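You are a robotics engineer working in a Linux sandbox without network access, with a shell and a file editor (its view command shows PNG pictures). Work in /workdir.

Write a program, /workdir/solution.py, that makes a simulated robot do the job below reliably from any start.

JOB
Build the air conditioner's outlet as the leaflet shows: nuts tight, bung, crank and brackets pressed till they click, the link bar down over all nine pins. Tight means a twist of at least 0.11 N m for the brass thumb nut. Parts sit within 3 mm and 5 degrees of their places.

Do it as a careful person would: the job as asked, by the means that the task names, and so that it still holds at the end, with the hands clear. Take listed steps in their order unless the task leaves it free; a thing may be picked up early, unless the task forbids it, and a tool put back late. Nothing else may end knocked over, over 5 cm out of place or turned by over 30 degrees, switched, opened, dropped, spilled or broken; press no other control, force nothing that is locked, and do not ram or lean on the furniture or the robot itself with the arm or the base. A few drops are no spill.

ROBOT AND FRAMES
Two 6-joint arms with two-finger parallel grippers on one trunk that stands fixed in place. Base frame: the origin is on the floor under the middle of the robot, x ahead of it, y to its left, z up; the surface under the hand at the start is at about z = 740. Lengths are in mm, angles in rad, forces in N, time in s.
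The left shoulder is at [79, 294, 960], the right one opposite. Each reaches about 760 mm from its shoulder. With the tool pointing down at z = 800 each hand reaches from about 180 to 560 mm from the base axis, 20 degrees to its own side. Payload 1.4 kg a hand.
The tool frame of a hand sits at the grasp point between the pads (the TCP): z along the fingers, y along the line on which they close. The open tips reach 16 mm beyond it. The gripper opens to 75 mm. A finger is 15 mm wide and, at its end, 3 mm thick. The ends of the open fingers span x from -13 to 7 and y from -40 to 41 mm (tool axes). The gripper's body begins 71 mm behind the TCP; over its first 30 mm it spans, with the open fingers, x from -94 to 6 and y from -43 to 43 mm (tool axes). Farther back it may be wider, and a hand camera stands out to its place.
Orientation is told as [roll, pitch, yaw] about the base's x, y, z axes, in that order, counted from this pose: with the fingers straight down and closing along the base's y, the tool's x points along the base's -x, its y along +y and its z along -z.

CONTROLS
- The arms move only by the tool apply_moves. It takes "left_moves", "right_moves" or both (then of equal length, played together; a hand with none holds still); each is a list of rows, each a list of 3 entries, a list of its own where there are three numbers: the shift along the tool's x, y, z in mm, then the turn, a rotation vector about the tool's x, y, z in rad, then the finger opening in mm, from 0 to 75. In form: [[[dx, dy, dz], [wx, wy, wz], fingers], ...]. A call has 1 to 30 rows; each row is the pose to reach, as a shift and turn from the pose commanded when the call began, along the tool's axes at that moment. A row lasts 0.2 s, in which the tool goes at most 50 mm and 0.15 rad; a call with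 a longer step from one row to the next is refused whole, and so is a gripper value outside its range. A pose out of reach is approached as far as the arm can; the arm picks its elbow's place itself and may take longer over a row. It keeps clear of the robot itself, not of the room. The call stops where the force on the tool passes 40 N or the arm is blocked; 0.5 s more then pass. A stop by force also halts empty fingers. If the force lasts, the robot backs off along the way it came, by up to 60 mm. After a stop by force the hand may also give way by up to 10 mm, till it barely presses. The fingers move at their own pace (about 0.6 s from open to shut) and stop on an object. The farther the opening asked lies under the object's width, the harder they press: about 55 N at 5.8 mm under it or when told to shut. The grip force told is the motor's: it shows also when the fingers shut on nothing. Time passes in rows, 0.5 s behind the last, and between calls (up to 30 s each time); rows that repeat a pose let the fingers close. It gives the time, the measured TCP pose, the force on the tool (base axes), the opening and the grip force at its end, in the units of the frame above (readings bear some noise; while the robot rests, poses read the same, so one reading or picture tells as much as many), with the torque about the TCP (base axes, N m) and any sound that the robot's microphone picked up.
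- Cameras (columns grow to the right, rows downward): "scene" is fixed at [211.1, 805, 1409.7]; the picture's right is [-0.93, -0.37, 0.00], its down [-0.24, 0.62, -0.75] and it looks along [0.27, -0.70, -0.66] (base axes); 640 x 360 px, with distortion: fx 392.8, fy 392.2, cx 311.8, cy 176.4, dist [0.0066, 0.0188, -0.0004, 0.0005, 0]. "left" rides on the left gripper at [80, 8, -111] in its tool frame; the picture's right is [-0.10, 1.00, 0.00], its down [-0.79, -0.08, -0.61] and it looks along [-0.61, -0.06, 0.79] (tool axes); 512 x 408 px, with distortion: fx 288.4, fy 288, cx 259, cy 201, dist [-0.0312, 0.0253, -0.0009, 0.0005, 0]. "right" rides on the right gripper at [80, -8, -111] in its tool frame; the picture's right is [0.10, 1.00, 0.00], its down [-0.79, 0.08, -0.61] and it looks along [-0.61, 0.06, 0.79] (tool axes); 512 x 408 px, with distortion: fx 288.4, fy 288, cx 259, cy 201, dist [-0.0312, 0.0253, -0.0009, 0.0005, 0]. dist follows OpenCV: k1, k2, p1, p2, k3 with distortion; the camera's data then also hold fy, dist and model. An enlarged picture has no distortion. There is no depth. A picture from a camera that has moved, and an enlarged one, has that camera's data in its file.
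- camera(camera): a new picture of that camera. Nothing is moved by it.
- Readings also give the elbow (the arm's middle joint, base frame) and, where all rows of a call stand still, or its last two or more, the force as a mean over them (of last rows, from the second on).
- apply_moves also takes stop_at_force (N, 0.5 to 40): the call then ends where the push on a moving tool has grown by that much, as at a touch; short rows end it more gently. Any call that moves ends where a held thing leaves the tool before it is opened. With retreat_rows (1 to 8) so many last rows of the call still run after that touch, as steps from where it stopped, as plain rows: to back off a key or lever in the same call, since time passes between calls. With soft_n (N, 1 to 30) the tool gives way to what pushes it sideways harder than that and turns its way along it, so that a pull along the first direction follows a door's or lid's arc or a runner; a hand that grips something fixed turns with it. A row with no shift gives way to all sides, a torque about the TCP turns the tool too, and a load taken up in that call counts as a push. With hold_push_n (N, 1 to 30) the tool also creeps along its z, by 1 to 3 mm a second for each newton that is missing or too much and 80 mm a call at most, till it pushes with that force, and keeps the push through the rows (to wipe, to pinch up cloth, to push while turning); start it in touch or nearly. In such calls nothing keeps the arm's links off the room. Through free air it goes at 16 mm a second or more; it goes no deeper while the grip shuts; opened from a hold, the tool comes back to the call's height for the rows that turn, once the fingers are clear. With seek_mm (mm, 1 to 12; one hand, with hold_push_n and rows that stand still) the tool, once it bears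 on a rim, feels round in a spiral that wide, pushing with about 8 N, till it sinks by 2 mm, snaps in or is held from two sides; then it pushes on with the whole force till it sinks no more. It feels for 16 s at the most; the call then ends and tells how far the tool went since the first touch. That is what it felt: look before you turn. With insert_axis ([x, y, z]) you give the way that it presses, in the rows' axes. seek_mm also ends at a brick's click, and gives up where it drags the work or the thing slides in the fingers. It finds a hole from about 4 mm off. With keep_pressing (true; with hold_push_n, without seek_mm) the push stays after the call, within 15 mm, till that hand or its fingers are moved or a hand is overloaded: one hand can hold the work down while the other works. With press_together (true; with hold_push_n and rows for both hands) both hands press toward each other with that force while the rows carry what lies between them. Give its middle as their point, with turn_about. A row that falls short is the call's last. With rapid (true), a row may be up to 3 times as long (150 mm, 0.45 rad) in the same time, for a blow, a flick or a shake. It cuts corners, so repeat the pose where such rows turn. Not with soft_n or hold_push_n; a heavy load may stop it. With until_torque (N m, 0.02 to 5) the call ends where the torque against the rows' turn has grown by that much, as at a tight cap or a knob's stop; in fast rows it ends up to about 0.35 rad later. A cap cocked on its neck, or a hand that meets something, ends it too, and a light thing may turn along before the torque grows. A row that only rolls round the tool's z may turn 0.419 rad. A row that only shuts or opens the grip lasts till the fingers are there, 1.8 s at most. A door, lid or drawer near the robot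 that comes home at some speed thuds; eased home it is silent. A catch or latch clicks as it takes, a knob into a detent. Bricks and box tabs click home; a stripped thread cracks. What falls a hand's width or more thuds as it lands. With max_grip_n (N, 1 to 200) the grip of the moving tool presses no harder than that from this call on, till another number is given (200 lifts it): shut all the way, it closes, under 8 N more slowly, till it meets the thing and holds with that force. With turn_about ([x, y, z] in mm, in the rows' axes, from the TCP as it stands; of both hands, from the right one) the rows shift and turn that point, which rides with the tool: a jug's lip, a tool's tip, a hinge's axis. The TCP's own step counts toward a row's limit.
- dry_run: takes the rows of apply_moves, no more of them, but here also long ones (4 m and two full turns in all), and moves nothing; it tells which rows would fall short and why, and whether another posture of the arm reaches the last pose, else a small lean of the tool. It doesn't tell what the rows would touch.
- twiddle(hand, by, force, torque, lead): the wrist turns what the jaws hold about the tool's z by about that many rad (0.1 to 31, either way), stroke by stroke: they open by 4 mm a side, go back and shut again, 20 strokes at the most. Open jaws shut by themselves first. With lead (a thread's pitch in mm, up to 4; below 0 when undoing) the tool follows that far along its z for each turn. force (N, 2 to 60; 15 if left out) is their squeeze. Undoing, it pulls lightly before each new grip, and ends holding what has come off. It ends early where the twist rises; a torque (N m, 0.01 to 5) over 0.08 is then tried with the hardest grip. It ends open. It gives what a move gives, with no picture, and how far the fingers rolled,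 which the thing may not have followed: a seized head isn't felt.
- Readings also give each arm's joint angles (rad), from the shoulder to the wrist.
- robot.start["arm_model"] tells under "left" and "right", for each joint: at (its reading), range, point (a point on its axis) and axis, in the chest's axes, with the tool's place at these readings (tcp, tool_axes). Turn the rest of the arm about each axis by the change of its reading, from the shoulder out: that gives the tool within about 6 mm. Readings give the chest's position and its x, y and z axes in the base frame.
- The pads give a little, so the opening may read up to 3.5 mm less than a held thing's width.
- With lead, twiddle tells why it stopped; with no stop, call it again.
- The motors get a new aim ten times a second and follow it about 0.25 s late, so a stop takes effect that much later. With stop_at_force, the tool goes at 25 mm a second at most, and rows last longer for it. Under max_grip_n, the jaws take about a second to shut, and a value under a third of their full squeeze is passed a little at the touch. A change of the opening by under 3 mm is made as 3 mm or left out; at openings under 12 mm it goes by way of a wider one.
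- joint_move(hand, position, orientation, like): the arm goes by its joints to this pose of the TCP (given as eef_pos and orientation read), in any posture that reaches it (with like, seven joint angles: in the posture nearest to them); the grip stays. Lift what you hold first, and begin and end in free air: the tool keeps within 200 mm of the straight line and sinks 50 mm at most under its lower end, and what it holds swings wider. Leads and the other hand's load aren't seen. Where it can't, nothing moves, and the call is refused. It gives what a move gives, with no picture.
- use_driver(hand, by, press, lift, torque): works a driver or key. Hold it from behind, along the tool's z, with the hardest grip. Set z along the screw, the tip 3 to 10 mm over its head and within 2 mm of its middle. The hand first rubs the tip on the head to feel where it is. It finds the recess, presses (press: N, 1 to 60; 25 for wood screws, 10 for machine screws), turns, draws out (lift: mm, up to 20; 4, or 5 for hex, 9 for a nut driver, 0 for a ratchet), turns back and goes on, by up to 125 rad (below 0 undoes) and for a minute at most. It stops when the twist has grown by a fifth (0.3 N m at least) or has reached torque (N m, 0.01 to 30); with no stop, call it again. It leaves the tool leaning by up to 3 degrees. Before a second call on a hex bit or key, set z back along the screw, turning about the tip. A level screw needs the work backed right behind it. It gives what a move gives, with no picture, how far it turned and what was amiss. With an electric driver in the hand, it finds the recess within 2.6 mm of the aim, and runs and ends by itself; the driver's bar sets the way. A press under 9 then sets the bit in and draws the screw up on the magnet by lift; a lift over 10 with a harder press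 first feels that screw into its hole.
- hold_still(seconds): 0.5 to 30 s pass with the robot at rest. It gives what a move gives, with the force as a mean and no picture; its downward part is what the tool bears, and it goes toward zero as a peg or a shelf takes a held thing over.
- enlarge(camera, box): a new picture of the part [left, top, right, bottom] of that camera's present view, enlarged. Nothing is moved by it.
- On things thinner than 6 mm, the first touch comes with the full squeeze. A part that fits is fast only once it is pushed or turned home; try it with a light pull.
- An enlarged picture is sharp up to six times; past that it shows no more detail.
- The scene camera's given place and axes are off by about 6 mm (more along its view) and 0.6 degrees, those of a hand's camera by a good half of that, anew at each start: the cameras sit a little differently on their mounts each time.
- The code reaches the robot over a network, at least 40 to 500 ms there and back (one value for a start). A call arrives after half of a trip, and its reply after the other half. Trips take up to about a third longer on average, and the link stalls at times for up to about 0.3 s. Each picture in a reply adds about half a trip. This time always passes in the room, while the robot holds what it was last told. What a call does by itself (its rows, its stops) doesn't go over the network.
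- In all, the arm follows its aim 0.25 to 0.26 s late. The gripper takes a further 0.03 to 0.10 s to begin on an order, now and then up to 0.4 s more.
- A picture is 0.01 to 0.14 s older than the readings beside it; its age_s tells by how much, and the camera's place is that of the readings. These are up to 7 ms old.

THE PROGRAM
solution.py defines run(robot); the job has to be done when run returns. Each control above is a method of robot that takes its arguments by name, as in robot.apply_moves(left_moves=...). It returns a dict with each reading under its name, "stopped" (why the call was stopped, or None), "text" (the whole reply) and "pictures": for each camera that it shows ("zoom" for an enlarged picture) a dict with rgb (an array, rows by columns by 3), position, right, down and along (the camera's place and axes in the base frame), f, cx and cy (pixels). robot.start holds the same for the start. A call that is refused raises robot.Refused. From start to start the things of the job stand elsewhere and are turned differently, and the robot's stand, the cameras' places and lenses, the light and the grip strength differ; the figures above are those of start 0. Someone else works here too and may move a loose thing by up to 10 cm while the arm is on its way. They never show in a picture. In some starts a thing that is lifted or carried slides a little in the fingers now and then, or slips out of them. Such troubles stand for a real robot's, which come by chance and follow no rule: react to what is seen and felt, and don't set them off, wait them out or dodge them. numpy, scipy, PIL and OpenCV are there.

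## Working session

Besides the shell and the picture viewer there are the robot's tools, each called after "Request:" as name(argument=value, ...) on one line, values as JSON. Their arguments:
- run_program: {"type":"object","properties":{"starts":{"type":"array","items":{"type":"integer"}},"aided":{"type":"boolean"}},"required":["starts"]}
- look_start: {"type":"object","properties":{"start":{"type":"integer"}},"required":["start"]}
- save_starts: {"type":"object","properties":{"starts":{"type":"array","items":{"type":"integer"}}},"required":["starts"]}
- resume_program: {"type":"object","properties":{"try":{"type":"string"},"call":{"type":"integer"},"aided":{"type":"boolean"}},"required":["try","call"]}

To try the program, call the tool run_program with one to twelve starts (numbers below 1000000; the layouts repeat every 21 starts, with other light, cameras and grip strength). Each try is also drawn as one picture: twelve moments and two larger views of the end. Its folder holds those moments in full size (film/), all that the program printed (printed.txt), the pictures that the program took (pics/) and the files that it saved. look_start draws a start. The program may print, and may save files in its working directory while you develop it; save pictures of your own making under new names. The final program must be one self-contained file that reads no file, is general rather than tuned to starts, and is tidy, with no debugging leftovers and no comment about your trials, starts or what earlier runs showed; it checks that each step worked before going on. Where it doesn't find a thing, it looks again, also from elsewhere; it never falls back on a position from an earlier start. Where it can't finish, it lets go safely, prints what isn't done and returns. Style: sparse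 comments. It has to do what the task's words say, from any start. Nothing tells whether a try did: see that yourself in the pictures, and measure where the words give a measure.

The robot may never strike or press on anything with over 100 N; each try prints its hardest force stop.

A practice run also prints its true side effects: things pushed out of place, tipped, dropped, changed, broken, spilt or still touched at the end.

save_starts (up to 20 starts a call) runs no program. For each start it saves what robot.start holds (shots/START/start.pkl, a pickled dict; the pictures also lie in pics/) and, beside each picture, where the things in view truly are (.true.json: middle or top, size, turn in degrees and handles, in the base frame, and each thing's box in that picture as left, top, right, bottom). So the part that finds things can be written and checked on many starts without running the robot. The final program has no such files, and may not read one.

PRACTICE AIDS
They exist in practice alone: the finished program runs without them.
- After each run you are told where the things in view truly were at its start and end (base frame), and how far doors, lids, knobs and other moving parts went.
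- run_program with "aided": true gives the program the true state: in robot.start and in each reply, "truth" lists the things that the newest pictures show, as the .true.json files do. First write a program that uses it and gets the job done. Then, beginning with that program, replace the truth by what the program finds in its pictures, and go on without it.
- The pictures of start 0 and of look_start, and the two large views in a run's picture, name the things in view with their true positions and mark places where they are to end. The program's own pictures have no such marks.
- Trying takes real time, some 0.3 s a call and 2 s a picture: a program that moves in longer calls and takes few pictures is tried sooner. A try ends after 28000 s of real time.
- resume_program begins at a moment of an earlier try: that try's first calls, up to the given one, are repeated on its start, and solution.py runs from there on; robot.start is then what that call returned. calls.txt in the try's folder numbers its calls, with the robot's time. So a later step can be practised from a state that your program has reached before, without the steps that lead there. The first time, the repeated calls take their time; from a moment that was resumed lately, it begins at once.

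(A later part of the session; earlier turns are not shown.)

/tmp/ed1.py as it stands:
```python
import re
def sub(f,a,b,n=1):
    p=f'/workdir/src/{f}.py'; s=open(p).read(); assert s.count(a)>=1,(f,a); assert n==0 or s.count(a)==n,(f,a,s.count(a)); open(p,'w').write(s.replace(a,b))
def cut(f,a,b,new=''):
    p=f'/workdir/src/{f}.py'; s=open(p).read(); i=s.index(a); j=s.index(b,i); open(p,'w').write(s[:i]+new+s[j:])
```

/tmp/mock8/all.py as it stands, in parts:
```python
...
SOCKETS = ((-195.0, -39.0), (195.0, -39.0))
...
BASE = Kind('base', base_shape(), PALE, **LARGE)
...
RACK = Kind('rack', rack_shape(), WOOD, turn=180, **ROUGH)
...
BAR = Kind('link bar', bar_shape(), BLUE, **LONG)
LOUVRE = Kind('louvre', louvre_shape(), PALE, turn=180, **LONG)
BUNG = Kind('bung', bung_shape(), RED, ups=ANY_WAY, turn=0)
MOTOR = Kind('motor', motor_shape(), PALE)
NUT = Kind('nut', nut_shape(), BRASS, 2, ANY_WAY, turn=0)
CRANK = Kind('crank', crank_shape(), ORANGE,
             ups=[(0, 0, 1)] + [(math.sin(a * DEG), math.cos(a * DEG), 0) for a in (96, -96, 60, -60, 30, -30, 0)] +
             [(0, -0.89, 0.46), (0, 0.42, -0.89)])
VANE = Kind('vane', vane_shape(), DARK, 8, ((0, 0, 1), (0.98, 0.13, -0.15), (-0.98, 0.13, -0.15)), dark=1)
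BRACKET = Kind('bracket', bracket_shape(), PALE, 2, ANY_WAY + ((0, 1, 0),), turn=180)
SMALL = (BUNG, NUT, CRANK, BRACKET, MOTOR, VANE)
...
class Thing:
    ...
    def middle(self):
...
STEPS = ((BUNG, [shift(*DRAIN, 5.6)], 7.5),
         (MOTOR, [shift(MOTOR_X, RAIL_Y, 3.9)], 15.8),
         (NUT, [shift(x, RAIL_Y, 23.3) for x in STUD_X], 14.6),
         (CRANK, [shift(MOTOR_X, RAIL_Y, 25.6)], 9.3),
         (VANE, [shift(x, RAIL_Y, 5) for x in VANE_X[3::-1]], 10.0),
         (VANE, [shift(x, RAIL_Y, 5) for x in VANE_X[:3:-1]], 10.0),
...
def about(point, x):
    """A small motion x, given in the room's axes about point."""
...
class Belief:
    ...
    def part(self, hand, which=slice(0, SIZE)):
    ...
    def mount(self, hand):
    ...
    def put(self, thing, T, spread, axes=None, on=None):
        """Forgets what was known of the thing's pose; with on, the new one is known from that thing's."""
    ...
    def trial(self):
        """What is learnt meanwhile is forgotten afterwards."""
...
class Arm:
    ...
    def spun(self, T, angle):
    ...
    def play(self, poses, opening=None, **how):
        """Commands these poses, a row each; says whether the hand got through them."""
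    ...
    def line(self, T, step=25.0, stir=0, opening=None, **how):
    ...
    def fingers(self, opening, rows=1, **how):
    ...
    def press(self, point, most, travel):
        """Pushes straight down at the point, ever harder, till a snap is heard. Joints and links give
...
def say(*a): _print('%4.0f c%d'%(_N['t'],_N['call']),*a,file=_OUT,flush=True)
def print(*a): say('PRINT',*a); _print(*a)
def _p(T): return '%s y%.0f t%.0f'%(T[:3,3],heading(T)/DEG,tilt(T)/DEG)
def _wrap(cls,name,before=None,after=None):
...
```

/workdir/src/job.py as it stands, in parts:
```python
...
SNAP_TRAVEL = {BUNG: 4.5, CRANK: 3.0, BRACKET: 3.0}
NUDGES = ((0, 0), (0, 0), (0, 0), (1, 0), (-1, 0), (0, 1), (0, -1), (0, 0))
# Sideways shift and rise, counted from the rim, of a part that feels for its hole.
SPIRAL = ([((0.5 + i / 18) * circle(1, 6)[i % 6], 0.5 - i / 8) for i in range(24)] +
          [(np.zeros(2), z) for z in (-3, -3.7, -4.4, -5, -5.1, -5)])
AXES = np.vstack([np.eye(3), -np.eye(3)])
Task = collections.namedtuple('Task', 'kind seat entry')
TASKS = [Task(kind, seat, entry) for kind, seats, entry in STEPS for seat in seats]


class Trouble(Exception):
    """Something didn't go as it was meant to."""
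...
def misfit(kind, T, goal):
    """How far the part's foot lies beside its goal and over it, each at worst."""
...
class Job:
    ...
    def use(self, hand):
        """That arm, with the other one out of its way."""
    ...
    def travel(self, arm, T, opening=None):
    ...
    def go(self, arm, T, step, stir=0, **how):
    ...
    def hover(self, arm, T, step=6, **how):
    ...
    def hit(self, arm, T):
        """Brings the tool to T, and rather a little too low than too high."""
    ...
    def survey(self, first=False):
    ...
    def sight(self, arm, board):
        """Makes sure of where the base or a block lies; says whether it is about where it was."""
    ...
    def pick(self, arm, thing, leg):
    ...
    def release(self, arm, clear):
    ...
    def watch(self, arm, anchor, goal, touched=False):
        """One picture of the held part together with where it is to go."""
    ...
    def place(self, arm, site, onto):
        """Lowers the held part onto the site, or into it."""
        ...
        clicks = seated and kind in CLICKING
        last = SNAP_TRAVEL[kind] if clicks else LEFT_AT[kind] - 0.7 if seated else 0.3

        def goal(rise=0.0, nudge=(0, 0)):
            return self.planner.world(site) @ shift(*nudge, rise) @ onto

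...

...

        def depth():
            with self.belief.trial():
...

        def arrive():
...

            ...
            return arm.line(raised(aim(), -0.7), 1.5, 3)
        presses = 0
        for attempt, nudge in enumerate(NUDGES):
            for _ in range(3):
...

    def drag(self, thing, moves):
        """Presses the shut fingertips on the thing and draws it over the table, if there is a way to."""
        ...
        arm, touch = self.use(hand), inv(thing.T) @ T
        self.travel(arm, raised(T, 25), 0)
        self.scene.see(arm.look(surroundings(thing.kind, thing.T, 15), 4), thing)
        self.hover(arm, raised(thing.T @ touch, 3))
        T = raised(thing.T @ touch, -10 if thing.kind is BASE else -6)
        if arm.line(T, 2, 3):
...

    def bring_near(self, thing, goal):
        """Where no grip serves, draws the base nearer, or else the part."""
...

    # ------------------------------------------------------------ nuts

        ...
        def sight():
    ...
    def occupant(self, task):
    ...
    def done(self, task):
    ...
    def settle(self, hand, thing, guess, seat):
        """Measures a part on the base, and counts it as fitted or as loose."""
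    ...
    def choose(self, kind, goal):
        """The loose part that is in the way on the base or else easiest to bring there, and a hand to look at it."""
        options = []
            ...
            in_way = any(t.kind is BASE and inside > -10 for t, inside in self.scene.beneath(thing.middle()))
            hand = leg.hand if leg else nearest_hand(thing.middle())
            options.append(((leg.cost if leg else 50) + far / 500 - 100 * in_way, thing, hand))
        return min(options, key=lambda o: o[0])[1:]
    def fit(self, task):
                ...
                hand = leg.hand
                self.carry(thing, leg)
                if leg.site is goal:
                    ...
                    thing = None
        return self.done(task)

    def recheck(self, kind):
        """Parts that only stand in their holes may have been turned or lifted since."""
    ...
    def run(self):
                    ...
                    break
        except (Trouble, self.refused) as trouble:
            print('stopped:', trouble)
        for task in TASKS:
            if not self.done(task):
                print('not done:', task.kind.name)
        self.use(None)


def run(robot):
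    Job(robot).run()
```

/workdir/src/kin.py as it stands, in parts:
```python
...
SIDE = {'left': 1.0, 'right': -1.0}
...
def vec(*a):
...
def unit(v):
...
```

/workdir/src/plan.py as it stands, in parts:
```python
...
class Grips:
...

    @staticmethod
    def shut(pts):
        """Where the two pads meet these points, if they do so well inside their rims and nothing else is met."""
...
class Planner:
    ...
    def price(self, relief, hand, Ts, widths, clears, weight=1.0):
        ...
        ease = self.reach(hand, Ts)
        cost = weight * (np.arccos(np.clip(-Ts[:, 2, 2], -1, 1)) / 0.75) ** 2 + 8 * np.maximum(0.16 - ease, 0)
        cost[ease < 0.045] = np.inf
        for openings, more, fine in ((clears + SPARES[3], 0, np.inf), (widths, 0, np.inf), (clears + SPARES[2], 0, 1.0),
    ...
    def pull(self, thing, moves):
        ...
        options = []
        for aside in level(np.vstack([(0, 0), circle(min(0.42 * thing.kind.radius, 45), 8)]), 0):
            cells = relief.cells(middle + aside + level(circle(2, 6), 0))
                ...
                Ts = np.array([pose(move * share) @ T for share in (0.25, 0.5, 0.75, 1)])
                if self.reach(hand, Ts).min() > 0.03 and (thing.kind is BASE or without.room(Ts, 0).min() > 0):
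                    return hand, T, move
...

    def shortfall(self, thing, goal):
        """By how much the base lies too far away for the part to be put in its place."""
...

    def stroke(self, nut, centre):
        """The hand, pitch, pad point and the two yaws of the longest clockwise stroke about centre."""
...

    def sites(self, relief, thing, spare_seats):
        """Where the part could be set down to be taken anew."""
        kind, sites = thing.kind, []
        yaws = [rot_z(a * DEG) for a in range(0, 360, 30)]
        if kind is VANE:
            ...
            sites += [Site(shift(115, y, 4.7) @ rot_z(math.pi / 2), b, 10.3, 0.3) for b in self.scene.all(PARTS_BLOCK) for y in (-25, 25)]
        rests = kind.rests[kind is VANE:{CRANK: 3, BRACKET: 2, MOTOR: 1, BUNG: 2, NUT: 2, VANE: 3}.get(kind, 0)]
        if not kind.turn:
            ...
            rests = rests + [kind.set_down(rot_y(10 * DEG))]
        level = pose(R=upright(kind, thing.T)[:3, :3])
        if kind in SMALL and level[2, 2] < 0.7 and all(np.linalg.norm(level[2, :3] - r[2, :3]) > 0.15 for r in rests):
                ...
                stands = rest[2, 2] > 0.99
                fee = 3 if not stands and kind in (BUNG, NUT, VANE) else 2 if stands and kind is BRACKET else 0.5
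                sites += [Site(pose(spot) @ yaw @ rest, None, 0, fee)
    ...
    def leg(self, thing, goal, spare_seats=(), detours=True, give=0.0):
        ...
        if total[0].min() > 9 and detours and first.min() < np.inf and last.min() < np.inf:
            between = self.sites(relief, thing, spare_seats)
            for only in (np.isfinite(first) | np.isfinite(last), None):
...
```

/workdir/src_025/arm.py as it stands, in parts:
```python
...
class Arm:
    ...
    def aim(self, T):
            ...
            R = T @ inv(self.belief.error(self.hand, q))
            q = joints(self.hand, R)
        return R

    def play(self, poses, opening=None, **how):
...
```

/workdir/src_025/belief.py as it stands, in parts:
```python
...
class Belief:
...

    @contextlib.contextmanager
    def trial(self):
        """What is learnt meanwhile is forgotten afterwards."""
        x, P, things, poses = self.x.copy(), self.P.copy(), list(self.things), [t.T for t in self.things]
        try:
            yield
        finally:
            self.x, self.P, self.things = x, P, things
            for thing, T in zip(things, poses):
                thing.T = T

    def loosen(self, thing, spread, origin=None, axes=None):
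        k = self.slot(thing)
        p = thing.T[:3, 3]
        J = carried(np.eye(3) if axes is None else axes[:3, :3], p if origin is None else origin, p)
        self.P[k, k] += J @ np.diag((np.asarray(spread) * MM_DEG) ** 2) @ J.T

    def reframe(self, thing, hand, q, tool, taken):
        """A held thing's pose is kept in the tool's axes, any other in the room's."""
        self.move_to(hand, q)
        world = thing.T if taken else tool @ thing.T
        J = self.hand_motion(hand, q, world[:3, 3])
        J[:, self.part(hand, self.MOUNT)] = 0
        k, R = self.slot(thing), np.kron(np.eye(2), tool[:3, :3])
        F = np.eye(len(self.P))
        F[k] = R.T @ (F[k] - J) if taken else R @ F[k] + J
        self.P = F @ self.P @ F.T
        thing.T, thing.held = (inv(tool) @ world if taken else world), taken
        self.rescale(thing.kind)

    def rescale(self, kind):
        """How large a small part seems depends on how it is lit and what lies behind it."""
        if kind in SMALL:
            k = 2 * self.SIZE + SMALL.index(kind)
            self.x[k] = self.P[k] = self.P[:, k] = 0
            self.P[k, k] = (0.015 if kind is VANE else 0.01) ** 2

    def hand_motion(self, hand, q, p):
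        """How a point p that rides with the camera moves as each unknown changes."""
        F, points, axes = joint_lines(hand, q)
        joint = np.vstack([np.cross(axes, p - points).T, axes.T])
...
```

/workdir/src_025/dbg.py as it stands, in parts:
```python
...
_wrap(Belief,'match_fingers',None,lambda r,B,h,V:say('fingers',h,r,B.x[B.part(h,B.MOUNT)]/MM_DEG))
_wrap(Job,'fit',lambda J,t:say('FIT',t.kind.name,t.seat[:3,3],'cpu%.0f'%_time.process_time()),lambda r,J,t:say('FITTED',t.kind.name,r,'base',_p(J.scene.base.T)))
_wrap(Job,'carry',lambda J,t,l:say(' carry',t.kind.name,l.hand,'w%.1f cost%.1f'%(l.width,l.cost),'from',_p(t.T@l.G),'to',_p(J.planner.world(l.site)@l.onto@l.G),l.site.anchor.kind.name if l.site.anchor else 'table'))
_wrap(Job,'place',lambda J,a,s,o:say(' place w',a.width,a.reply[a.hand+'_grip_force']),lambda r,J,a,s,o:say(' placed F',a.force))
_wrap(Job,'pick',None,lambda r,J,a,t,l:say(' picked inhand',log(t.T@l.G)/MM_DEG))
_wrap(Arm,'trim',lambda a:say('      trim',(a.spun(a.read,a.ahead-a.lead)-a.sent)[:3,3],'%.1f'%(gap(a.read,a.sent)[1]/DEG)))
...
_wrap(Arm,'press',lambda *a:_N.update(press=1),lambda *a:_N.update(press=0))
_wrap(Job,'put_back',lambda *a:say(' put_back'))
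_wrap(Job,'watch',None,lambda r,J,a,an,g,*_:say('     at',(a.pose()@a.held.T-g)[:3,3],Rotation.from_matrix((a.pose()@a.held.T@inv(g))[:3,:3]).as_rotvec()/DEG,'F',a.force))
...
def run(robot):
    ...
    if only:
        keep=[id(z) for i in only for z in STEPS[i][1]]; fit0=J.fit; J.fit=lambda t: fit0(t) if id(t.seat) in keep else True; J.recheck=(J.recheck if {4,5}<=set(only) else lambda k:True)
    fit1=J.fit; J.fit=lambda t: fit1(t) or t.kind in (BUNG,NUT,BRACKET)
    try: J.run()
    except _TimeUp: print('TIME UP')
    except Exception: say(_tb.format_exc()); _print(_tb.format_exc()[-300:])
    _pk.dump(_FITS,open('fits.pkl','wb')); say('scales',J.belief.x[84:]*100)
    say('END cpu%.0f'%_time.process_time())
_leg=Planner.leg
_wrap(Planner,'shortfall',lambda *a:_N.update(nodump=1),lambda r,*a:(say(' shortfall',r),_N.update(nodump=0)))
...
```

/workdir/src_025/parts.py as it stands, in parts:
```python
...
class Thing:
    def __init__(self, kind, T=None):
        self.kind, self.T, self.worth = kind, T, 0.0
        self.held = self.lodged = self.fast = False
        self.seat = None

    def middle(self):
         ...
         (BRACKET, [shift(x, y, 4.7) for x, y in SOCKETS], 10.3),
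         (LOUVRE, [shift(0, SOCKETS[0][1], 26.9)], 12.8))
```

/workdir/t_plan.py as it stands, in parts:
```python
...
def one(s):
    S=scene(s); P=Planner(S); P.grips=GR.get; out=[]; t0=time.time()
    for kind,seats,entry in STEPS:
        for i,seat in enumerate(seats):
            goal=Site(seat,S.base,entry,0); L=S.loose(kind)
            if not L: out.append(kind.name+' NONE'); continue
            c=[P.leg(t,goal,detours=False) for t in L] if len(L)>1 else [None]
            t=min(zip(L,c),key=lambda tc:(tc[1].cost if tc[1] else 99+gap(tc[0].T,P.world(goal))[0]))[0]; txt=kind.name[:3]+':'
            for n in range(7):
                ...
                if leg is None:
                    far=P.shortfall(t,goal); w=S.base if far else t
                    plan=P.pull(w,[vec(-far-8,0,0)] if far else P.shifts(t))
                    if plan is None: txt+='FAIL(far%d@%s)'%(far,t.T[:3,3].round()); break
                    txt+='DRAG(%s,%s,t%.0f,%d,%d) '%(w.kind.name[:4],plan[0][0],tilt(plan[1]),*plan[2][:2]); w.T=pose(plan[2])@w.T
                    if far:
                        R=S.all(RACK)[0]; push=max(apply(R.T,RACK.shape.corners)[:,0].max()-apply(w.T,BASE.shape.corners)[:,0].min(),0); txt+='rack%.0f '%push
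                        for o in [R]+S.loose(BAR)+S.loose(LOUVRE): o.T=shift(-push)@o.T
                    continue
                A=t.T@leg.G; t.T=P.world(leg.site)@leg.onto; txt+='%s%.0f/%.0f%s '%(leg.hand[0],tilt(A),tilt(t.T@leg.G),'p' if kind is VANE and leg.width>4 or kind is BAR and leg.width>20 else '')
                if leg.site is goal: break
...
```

```bash
cd /workdir; python - <<'E'
exec(open('/tmp/ed1.py').read())
sub('arm',"""            q = joints(self.hand, R)
        return R
""","""            q = joints(self.hand, R)
        return forward(self.hand, q)
""")
sub('parts',"""    def __init__(self, kind, T=None):
        self.kind, self.T, self.worth = kind, T, 0.0
        self.held = self.lodged = self.fast = False
        self.seat = None
""","""    def __init__(self, kind, T=None, seat=None):
        self.kind, self.T, self.seat, self.worth = kind, T, seat, 0.0
        self.held = self.lodged = self.fast = False
""")
sub('parts',"""         (LOUVRE, [shift(0, SOCKETS[0][1], 26.9)], 12.8))
""","""         (LOUVRE, [shift(0, SOCKETS[0][1], 26.9)], 12.8))
Task = collections.namedtuple('Task', 'kind seat entry')
TASKS = [Task(kind, seat, entry) for kind, seats, entry in STEPS for seat in seats]
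""")
sub('job',"""Task = collections.namedtuple('Task', 'kind seat entry')
TASKS = [Task(kind, seat, entry) for kind, seats, entry in STEPS for seat in seats]
""","")
sub('plan',"8 * np.maximum(0.16 - ease, 0)\n","np.interp(ease, (0.045, 0.1, 0.17), (2.3, 0.6, 0))\n")
sub('plan',"""                if self.reach(hand, Ts).min() > 0.03 and (thing.kind is BASE or without.room(Ts, 0).min() > 0):""",
"""                if self.reach(hand, Ts).min() > 0.03 and without.room(Ts, 0).min() > 0:""")
sub('plan',"circle(min(0.42 * thing.kind.radius, 45), 8)","circle(0.42 * thing.kind.radius, 8)")
cut('plan','''    def shortfall(''','''    def stroke(''','''    @contextlib.contextmanager
    def drawn_in(self, far):
        """The scene as it would be with the base that much nearer, and the rack pushed along by it."""
        scene = self.scene
        with self.belief.trial():
            scene.base.T = shift(-far) @ scene.base.T
            for rack in scene.all(RACK):
                push = max(RACK.high[1] + BASE.high[1] - abs(apply(inv(scene.base.T), rack.middle())[1]), 0)
                for thing in [rack] + scene.loose(BAR) + scene.loose(LOUVRE):
                    thing.T = shift(-push * (far > 0)) @ thing.T
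            yield

    def shortfall(self, thing, goal, margin=0):
        """By how much the base lies too far away for the part to be put in its place."""
        for far in range(0, 150, 6):
            with self.drawn_in(far - margin):
                if thing.kind not in SMALL and self.grippable(thing, thing.T):
                    served = self.leg(thing, goal)
                else:
                    served = self.grippable(thing, raised(self.world(goal), LEFT_AT[thing.kind]))
            if served:
                return far
        return 0

    def last_shortfall(self):
        """The same for the louvre, which asks most of the arms' reach, once all else is in place."""
        scene, things, last = self.scene, self.scene.things, TASKS[-1]
        scene.things = [t for t in things if t.kind not in SMALL + (BAR,)] + [Thing(t.kind, seat=t.seat) for t in TASKS[:-1]]
        far = [self.shortfall(t, Site(last.seat, scene.base, last.entry, 0), 6) for t in scene.loose(last.kind)]
        scene.things = things
        return sum(far)

    def haul(self, far):
        """The hand and the grip with which the base is best slid that much nearer."""
        base, grips = self.scene.base, self.grips(BASE)
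        cost = grips.cost
        for share in (0, 1):
            with self.drawn_in(share * far):
                cost = cost + self.prices(self.relief(base), BASE, base.T)[0]
        h, g = np.unravel_index(cost.argmin(), cost.shape)
        return (list(SIDE)[h], grips.G[g], grips.width[g]) if cost[h, g] < np.inf else None

''')
sub('plan','''    def sites(self, relief, thing, spare_seats):
        """Where the part could be set down to be taken anew."""
        kind, sites = thing.kind, []
''','''    def sites(self, relief, kind, T, spare_seats):
        """Where a part that lies at T could be set down to be taken anew."""
        sites = []
''')
sub('plan',"kind.rests[kind is VANE:{CRANK: 3, BRACKET: 2, MOTOR: 1, BUNG: 2, NUT: 2, VANE: 3}.get(kind, 0)]","kind.rests[:{CRANK: 3, BRACKET: 2, MOTOR: 1, BUNG: 2, NUT: 2, VANE: 3}.get(kind, 0)]")
sub('plan',"level = pose(R=upright(kind, thing.T)[:3, :3])","level = pose(R=upright(kind, T)[:3, :3])")
sub('plan',"fee = 3 if not stands and kind in (BUNG, NUT, VANE) else 2 if stands and kind is BRACKET else 0.5","fee = ({VANE: 9, BRACKET: 2} if stands else {BUNG: 3, NUT: 3, VANE: 3}).get(kind, 0.5)")
sub('plan',"self.sites(relief, thing, spare_seats)","self.sites(relief, kind, now, spare_seats)")
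sub('plan','''    @staticmethod
    def world(site):''','''    def refuges(self, arm, leg, home, spare_seats):
        """Legs to where the held part can be left the way up that it was; the best hole first, if that is better than any flat place."""
        thing, relief, was = arm.held, self.relief(), self.world(home)
        kind, options = thing.kind, []
        home = home._replace(cost=9 * (kind is VANE and not home.entry and was[2, 2] > 0.9) - 0.5)
        for site in [home] + self.sites(relief, kind, was, spare_seats):
            T = self.world(site)
            ontos = np.array([S for S in likenesses(kind) if (T @ S)[2, :3] @ was[2, :3] > 0.95])
            if len(ontos):
                widths = np.full(len(ontos), leg.width)
                cost = self.price(relief, arm.hand, T @ ontos @ inv(thing.T), widths, widths - leg.width + leg.first_clear)
                cost += site.cost + shoulder_distance(nearest_hand(T[:3, 3]), T[:3, 3]) / 100
                options.append(leg._replace(site=site, onto=ontos[cost.argmin()], cost=min(cost.min(), 50 + site.cost), last_clear=leg.first_clear))
        options = sorted((o for o in options if o.cost < 40 or o.site is home), key=lambda o: o.cost)
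        return options[:1] + [o for o in options[1:] if not o.site.entry][:1]

    @staticmethod
    def world(site):''')
# job
sub('job',"""NUDGES = ((0, 0), (0, 0), (0, 0), (1, 0), (-1, 0), (0, 1), (0, -1), (0, 0))
""","""# Where a hole is sought, along and across the camera's line of sight, which the pictures tell least about.
NUDGES = ((0, 0), (0, 0), (-2.2, 0), (1.8, 0), (-4.4, 0), (0, 1.3), (0, -1.3), (3.8, 0), (-1, 0))
""")
cut('job','''        def goal(rise=0.0, nudge=(0, 0)):''','''        def depth():''','''        nudge = np.zeros(2)

        def goal(rise=0.0, aside=0.0):
            return shift(*nudge + aside) @ self.planner.world(site) @ shift(z=rise) @ onto

        def aim(*how):
            return goal(*how) @ inv(thing.T)

        def offset():
            return misfit(kind, arm.pose() @ thing.T, goal())

''')
sub('job','''LEFT_AT[kind] - 0.7 if seated else 0.3

        nudge''','''LEFT_AT[kind] - 0.7 if seated else 0.3
        nudge''')
cut('job','''        presses = 0
        for attempt, nudge''','''    def drag(''','''        misses = presses = 0
        while misses < len(NUDGES) and presses < 3 and self.planner.possible(arm, aim(last)):
            ray = unit((goal() - aim() @ self.belief.mount(arm.hand))[:2, 3])
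            nudge = NUDGES[misses] @ vec(ray, (-ray[1], ray[0]))
            for _ in range(3):
                command = arm.aim(aim(entry + 3))
                self.hover(arm, aim(entry + 3))
                self.watch(arm, site.anchor, goal(), misses + presses > 0)
                if gap(command, arm.aim(aim(entry + 3)))[0] < 1.5 and offset()[0] < 2:
                    break
            if misses + presses:
                arm.play([arm.aim(aim(entry + rise, aside)) for aside, rise in SPIRAL])
            dip = 5 if kind in SMALL else 8
            arm.line(aim(entry - dip), 1.5, 3)
            sunk, beside = depth()
            inside = sunk > 3 or clicks and kind is BUNG and sunk > 0.3 and beside < 2.5
            if not inside and sunk > 1.2:
                arm.line(aim(entry - dip - 2.5), 1.5, 3)
                inside = depth()[0] > max(3.5, sunk + 1.2)
            if inside:
                arm.line(aim(last), 2, 3)
                thing.fast = clicks and arm.press((arm.pose() @ thing.T)[:3, 3], 35, SNAP_TRAVEL[kind] + 1)
                if thing.fast or not clicks:
                    return
            misses, presses = misses + (not inside), presses + bool(inside)
            self.go(arm, aim(entry + 6), 3)
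            self.hover(arm, arm.spun(aim(entry + 12), 0.006), 3)
            if not self.sight(arm, site.anchor):
                arrive()
        raise Trouble('the %s does not go in' % kind.name)

    def leave(self, arm, leg):
        thing, site = arm.held, leg.site
        self.place(arm, site, leg.onto)
        self.release(arm, leg.last_clear)
        thing.lodged = site.entry > 0
        if thing.lodged:
            T = self.planner.world(site)
            self.belief.put(thing, T @ leg.onto, (0.5, 0.5, 0.4, 0.4, 0.4, 2), T, site.anchor)

    def put_down(self, arm, leg, home, spare_seats):
        """Leaves the held part in a safe place, or else on what lies under it."""
        for refuge in self.planner.refuges(arm, leg, home, spare_seats):
            with contextlib.suppress(Trouble):
                return self.leave(arm, refuge)
            if not arm.held:
                return
        relief, T = self.planner.relief(), arm.pose()
        height = min(relief.over(apply(T @ arm.held.T, arm.held.kind.shape.points), 0), relief.room(T[None], arm.width)[0])
        arm.line(raised(T, -max(height, 0)), 4, 3)
        self.release(arm, leg.first_clear)

    def carry(self, thing, leg, spare_seats):
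        """One pick and place."""
        arm, home = self.use(leg.hand), self.planner.home(thing)
        try:
            self.pick(arm, thing, leg)
            arm.clicked = False
            self.leave(arm, leg)
        except Trouble:
            self.planner.shun(leg)
            if arm.held:
                self.put_down(arm, leg, home, spare_seats)
            raise

''')
sub('job',"""        self.travel(arm, raised(T, 25), 0)
""","""        arm.fingers(0)
        self.travel(arm, raised(T, 25))
""")
sub('job',"raised(thing.T @ touch, -10 if thing.kind is BASE else -6)","raised(thing.T @ touch, -6)")
cut('job','''    def bring_near(''','''    # ------------------------------------------------------------ nuts''','''    def slide(self, far):
        """Takes hold of the base and slides it that much nearer, if there is a way to."""
        base, plan = self.scene.base, self.planner.haul(far)
        if plan is None:
            return False
        hand, G, width = plan
        arm, opening = self.use(hand), self.planner.opening(base, base.T @ G, width)
        arm.fingers(opening)
        self.travel(arm, raised(base.T @ G, 45))
        for rise in (18, 0):
            if not self.sight(arm, base):
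                raise Trouble('the base does not lie as it did')
            self.hover(arm, raised(base.T @ G, rise))
        self.hit(arm, base.T @ G)
        arm.fingers(0, max_grip_n=200)
        goal = T = shift(-far) @ base.T @ G
        for _ in range(3 * (abs(arm.width - width) < 4)):
            if not arm.line(T, 3, 4) or gap(goal, arm.pose())[0] < 2.5:
                break
            T = shift(*np.clip(goal - arm.pose(), -8, 8)[:2, 3]) @ T
        if abs(arm.width - width) < 4:
            self.belief.put(base, shift(*(arm.pose() - base.T @ G)[:2, 3]) @ base.T, (5, 5, 0.2, 0.05, 0.05, 3))
        arm.line(arm.pose(), 3, 3)
        arm.fingers(opening, 2)
        arm.line(raised(arm.pose(), 45), 6, 2)
        self.sight(arm, base)
        for other in self.scene.all(RACK) + self.scene.loose(BAR) + self.scene.loose(LOUVRE):
            self.scene.forget(other)
        self.survey()
        return True

    def make_room(self):
        """The base is best moved while it is still bare."""
        for _ in range(4):
            try:
                far = self.planner.last_shortfall()
                if not far or not self.slide(far + 8):
                    return
            except Trouble as trouble:
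                print('again:', trouble)

    def bring_near(self, thing, goal):
        """Where no grip serves, draws the base nearer, or else the part."""
        far = self.planner.shortfall(thing, goal)
        return self.slide(far + 8) if far else self.drag(thing, self.planner.shifts(thing))

''')
sub('job','''        """The loose part that is in the way on the base or else easiest to bring there, and a hand to look at it."""''',
'''        """The loose part to take next, and a hand to look at it: one that lies on the base or will be hidden behind it goes first."""''')
sub('job','''            hand = leg.hand if leg else nearest_hand(thing.middle())
            options.append(((leg.cost if leg else 50) + far / 500 - 100 * in_way, thing, hand))''',
'''            p, base = thing.middle(), self.scene.base.T
            behind = p[0] > base[0, 3] and abs(apply(inv(base), p)[0]) < BASE.high[0]
            hand = leg.hand if leg else nearest_hand(p)
            options.append(((leg.cost if leg else 50) + far / 500 - 200 * in_way - 100 * behind, thing, hand))''')
sub('job',"self.carry(thing, leg)","self.carry(thing, leg, spare)")
cut('job','''        return self.done(task)

    def recheck''','''        except (Trouble, self.refused)''','''        if not self.done(task):
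            raise Trouble('the %s could not be fitted' % kind.name)

    def recheck(self, kind):
        """Parts that only stand in their holes may have been turned or lifted since; says whether all still sit."""
        tasks = [t for t in TASKS if t.kind is kind]
        for task in tasks:
            thing = self.occupant(task)
            try:
                self.settle(self.busy[0], thing, thing.seat, task.seat)
            except Trouble as trouble:
                print('again:', trouble)
        return all(map(self.done, tasks))

    def assemble(self):
        """Takes the steps that are open; says whether the earlier ones have held."""
        for task in [t for t in TASKS if not self.done(t)]:
            if task.kind is BAR and not self.recheck(VANE):
                return False
            self.fit(task)
        return self.recheck(BAR)

    def run(self):
        try:
            self.use(None)
            self.survey(True)
            self.make_room()
            any(self.assemble() for _ in range(6))
''')
# dbg
sub('dbg',"_wrap(Job,'carry',lambda J,t,l:","_wrap(Job,'carry',lambda J,t,l,*_:")
sub('dbg',"_wrap(Job,'put_back',lambda *a:say(' put_back'))","_wrap(Job,'put_down',lambda *a:say(' put_back'))\n_wrap(Planner,'refuges',None,lambda r,P,*a:say(' refuges',[(_p(P.world(l.site)),l.site.entry,round(l.cost,1)) for l in r]))\n_wrap(Planner,'haul',None,lambda r,P,far:say(' haul',far,r and (r[0],_p(P.scene.base.T@r[1]),r[2])))\n_wrap(Job,'slide',lambda *a:_N.update(press=1),lambda *a:_N.update(press=0))\n_wrap(Job,'survey',lambda *a:_N.update(press=0))")
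sub('dbg',"say('FITTED',t.kind.name,r,'base'","say('FITTED',t.kind.name,'base'")
sub('dbg',"fit1=J.fit; J.fit=lambda t: fit1(t) or t.kind in (BUNG,NUT,BRACKET)","""fit1=J.fit
    def fit2(t):
        try: fit1(t)
        except Trouble:
            if t.kind not in (BUNG,NUT,BRACKET): raise
            print('SKIPPED',t.kind.name)
    J.fit=fit2""")
sub('dbg',"J.recheck=(J.recheck if {4,5}<=set(only) else lambda k:True)","rc=J.recheck; J.recheck=lambda k: rc(k) if {4,5,6}<=set(only) else True")
sub('dbg',"_wrap(Job,'pick',None,","_wrap(Job,'release',lambda J,a,c:say('   release w',a.width))\n_wrap(Job,'pick',None,")
s=open('t_plan.py').read()
s=s.replace("    for kind,seats,entry in STEPS:\n","""    def slide(far):
        plan=P.haul(far)
        if plan is None: return 'NOHAUL%d'%far
        with P.drawn_in(far): Ts=[(t,t.T) for t in S.things]
        for t,T in Ts: t.T=T
        return 'SLIDE(%d,%s,t%.0f,w%d)'%(far,plan[0][0],tilt(S.base.T@plan[1]),plan[2])
    far=P.last_shortfall()
    if far: out.append(slide(far+8))
    for kind,seats,entry in STEPS:\n""")
s=s.replace("(tc[1].cost if tc[1] else 99+gap(tc[0].T,P.world(goal))[0]))","(tc[1].cost if tc[1] else 50)+gap(tc[0].T,P.world(goal))[0]/500-100*(tc[0].middle()[0]>S.base.T[0,3] and abs(apply(inv(S.base.T),tc[0].middle())[0])<205))")
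a=s.index("                    far=P.shortfall(t,goal); w="); b=s.index("                    continue\n")
s=s[:a]+"""                    far=P.shortfall(t,goal)
                    if far: txt+=slide(far+8)+' '; continue
                    plan=P.pull(t,P.shifts(t))
                    if plan is None: txt+='FAIL(@%s)'%t.T[:3,3].round(); break
                    txt+='DRAG(%s,t%.0f,%d,%d) '%(plan[0][0],tilt(plan[1]),*plan[2][:2]); t.T=pose(plan[2])@t.T
"""+s[b:]
s=s.replace("'p' if kind is VANE and leg.width>4 or kind is BAR and leg.width>20 else ''","('p' if kind is VANE and 4<leg.width<9 else 'w' if kind in (VANE,BAR) and leg.width>20 else '')+('T' if kind is VANE and not leg.site.entry else '')")
open('t_plan.py','w').write(s)
E
(timeout 570 python t_plan.py 2 3 4 7 9 15 16 17 12 0 2>&1 | cut -c1-420)
```

```text
2 63s SLIDE(98,r,t35,w18) bun:r45/45 mot:r40/40 nut:r30/30 nut:r45/45 cra:r45/45,r30/30 l30/30 l30/30 l20/20 l20/20 r30/30 l50/50 l60/60w,l40/40 l0/0,l40/40 lin:l40/40w bra:DRAG(r,t42,-25,0),r45/45,l0/0 bra:r40/50,r0/0 lou:l25/25
3 121s bun:r40/40 mot:r45/45 nut:r10/10 nut:r29/55,r10/0 cra:r0/0,r50/40,r20/20 l60/60w,l30/30 l50/50w,l30/30 l30/30 l20/20 r20/20 l0/0,r30/30 l55/55w,r30/30 l0/0,r30/30 lin:r30/30w bra:DRAG(r,t54,-69,-39),r45/45,l50/40,l10/10 bra:r0/0,r50/40,r0/0 lou:r15/15
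4 129s SLIDE(32,r,t0,w22) bun:r0/0 mot:r30/30,l0/0 nut:r30/30 nut:r40/40 cra:r0/0,r15/51,r45/45,r40/40 r50/50w r0/0 r30/30 r30/30w l20/20 l20/20w l30/30,r10/10 l60/60,r40/40 lin:r0/0 bra:r0/0 bra:r40/40,l50/40,l0/0 lou:r0/0
7 70s bun:r40/40 mot:r10/10 nut:r40/40 nut:r20/60,r0/10 cra:FAIL(@[,606.,-376.,,751.]) l50/50w,l30/30 l30/30 l20/20 l20/20 r20/20 l55/55 l0/0,r30/30 l20/20,r30/30 lin:l35/35 bra:r50/40,l10/10 bra:r20/20,r50/40,r0/0 lou:r15/15
9 67s bun:l20/20 mot:r40/40 nut:r40/40 nut:r0/0 cra:r45/45,r20/20 l10/10 l10/10 l20/20 l10/10 l20/20 l30/30 l0/0w l45/45w,l10/10 lin:l10/10 bra:r10/10,l50/40,l10/10 bra:r0/0,r45/45,r10/10 lou:l15/15
15 85s bun:r0/0,l30/30 mot:r40/40 nut:r30/30 nut:r45/45 cra:r0/0,r45/45,r30/30 l40/40w,l20/20 l20/20 l20/20 l20/20 l40/40 l30/30 l40/40w,l30/30 l40/40,l20/20 lin:l30/30w bra:l0/0,l60/30 bra:r45/45,r50/40,r0/0 lou:l15/15
16 85s bun:l30/30 mot:r0/0 nut:r10/10 nut:r30/30 cra:r0/0,r45/45,r20/20 l10/10 l10/10 l10/10 l10/10w r20/20 l30/30w l40/40w l40/40w lin:l25/25 bra:r40/40,l50/40,l10/10 bra:r45/45,r40/50,r0/0 lou:l15/15
17 89s bun:r40/40,l30/30 mot:r30/30 nut:r30/30 nut:r40/40 cra:r10/10,r45/45,r30/30 l20/20 l20/20 l20/20 l20/20 l40/40 l60/60p l0/0,l20/20 l0/0,l20/20 lin:l20/20w bra:r0/0,l50/40,l10/10 bra:r30/60,r0/0 lou:l10/10
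12 73s bun:r10/10,l20/20 mot:r40/40 nut:r30/30 nut:r20/20 cra:r45/45,r30/30 l10/10 l10/10 l10/10 l10/10 l40/40w l30/30w l20/20w,l20/20 l50/50w,l10/10 lin:l15/15 bra:l0/0,l60/30 bra:r10/10,r45/45,r10/10 lou:l10/10
0 95s bun:r0/0,l20/20 mot:r0/0 nut:r30/30 nut:r0/0 cra:r50/40,r20/20 l55/55w,l10/10 l10/10 l10/10 l10/10 l30/30 l30/30w l0/0,l20/20 l55/55w,l20/20 lin:l15/15 bra:r30/30,l50/40,l10/10 bra:r20/20,r40/50,r10/10 lou:l10/10
```

```bash
cd /workdir && ls && wc -l src/*.py
```

```text
build.sh
cal.py
cal1.pkl
cal2.py
cal3.py
cal4.py
cover.py
dev.py
finger.pkl
lastpics.py
lg.sh
m_base.py
m_base2.py
m_finger.py
m_finger2.py
m_more.py
m_more2.py
m_more3.py
m_parts.py
mk.sh
mock.py
mont.py
obs.pkl
off.py
pics
refit.py
runs
shots
solution.py
src
src_021
src_022
src_023
src_024
src_024b
src_025
src_before_025
start0
t_a4.py
t_belief.py
t_bench.py
t_col.py
t_col2.py
t_dark.py
t_e.py
t_far.py
t_id.py
t_mine.py
t_plan.py
t_prior.py
t_prior2.py
t_prior3.py
t_scene.py
t_show.py
t_v.py
t_why.py
truth.py
v
   168 src/arm.py
   216 src/belief.py
   100 src/dbg.py
    59 src/e1.py
   631 src/job.py
   176 src/kin.py
   187 src/parts.py
   515 src/plan.py
   441 src/scene.py
   340 src/see.py
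    29 src/x0.py
    24 src/x1.py
    18 src/x10.py
    53 src/x11.py
    17 src/x2.py
    37 src/x3.py
    17 src/x4.py
    24 src/x5.py
    15 src/x6.py
    24 src/x7.py
    22 src/x8.py
    41 src/x9.py
    46 src/xl.py
    73 src/xs.py
  3273 total
```

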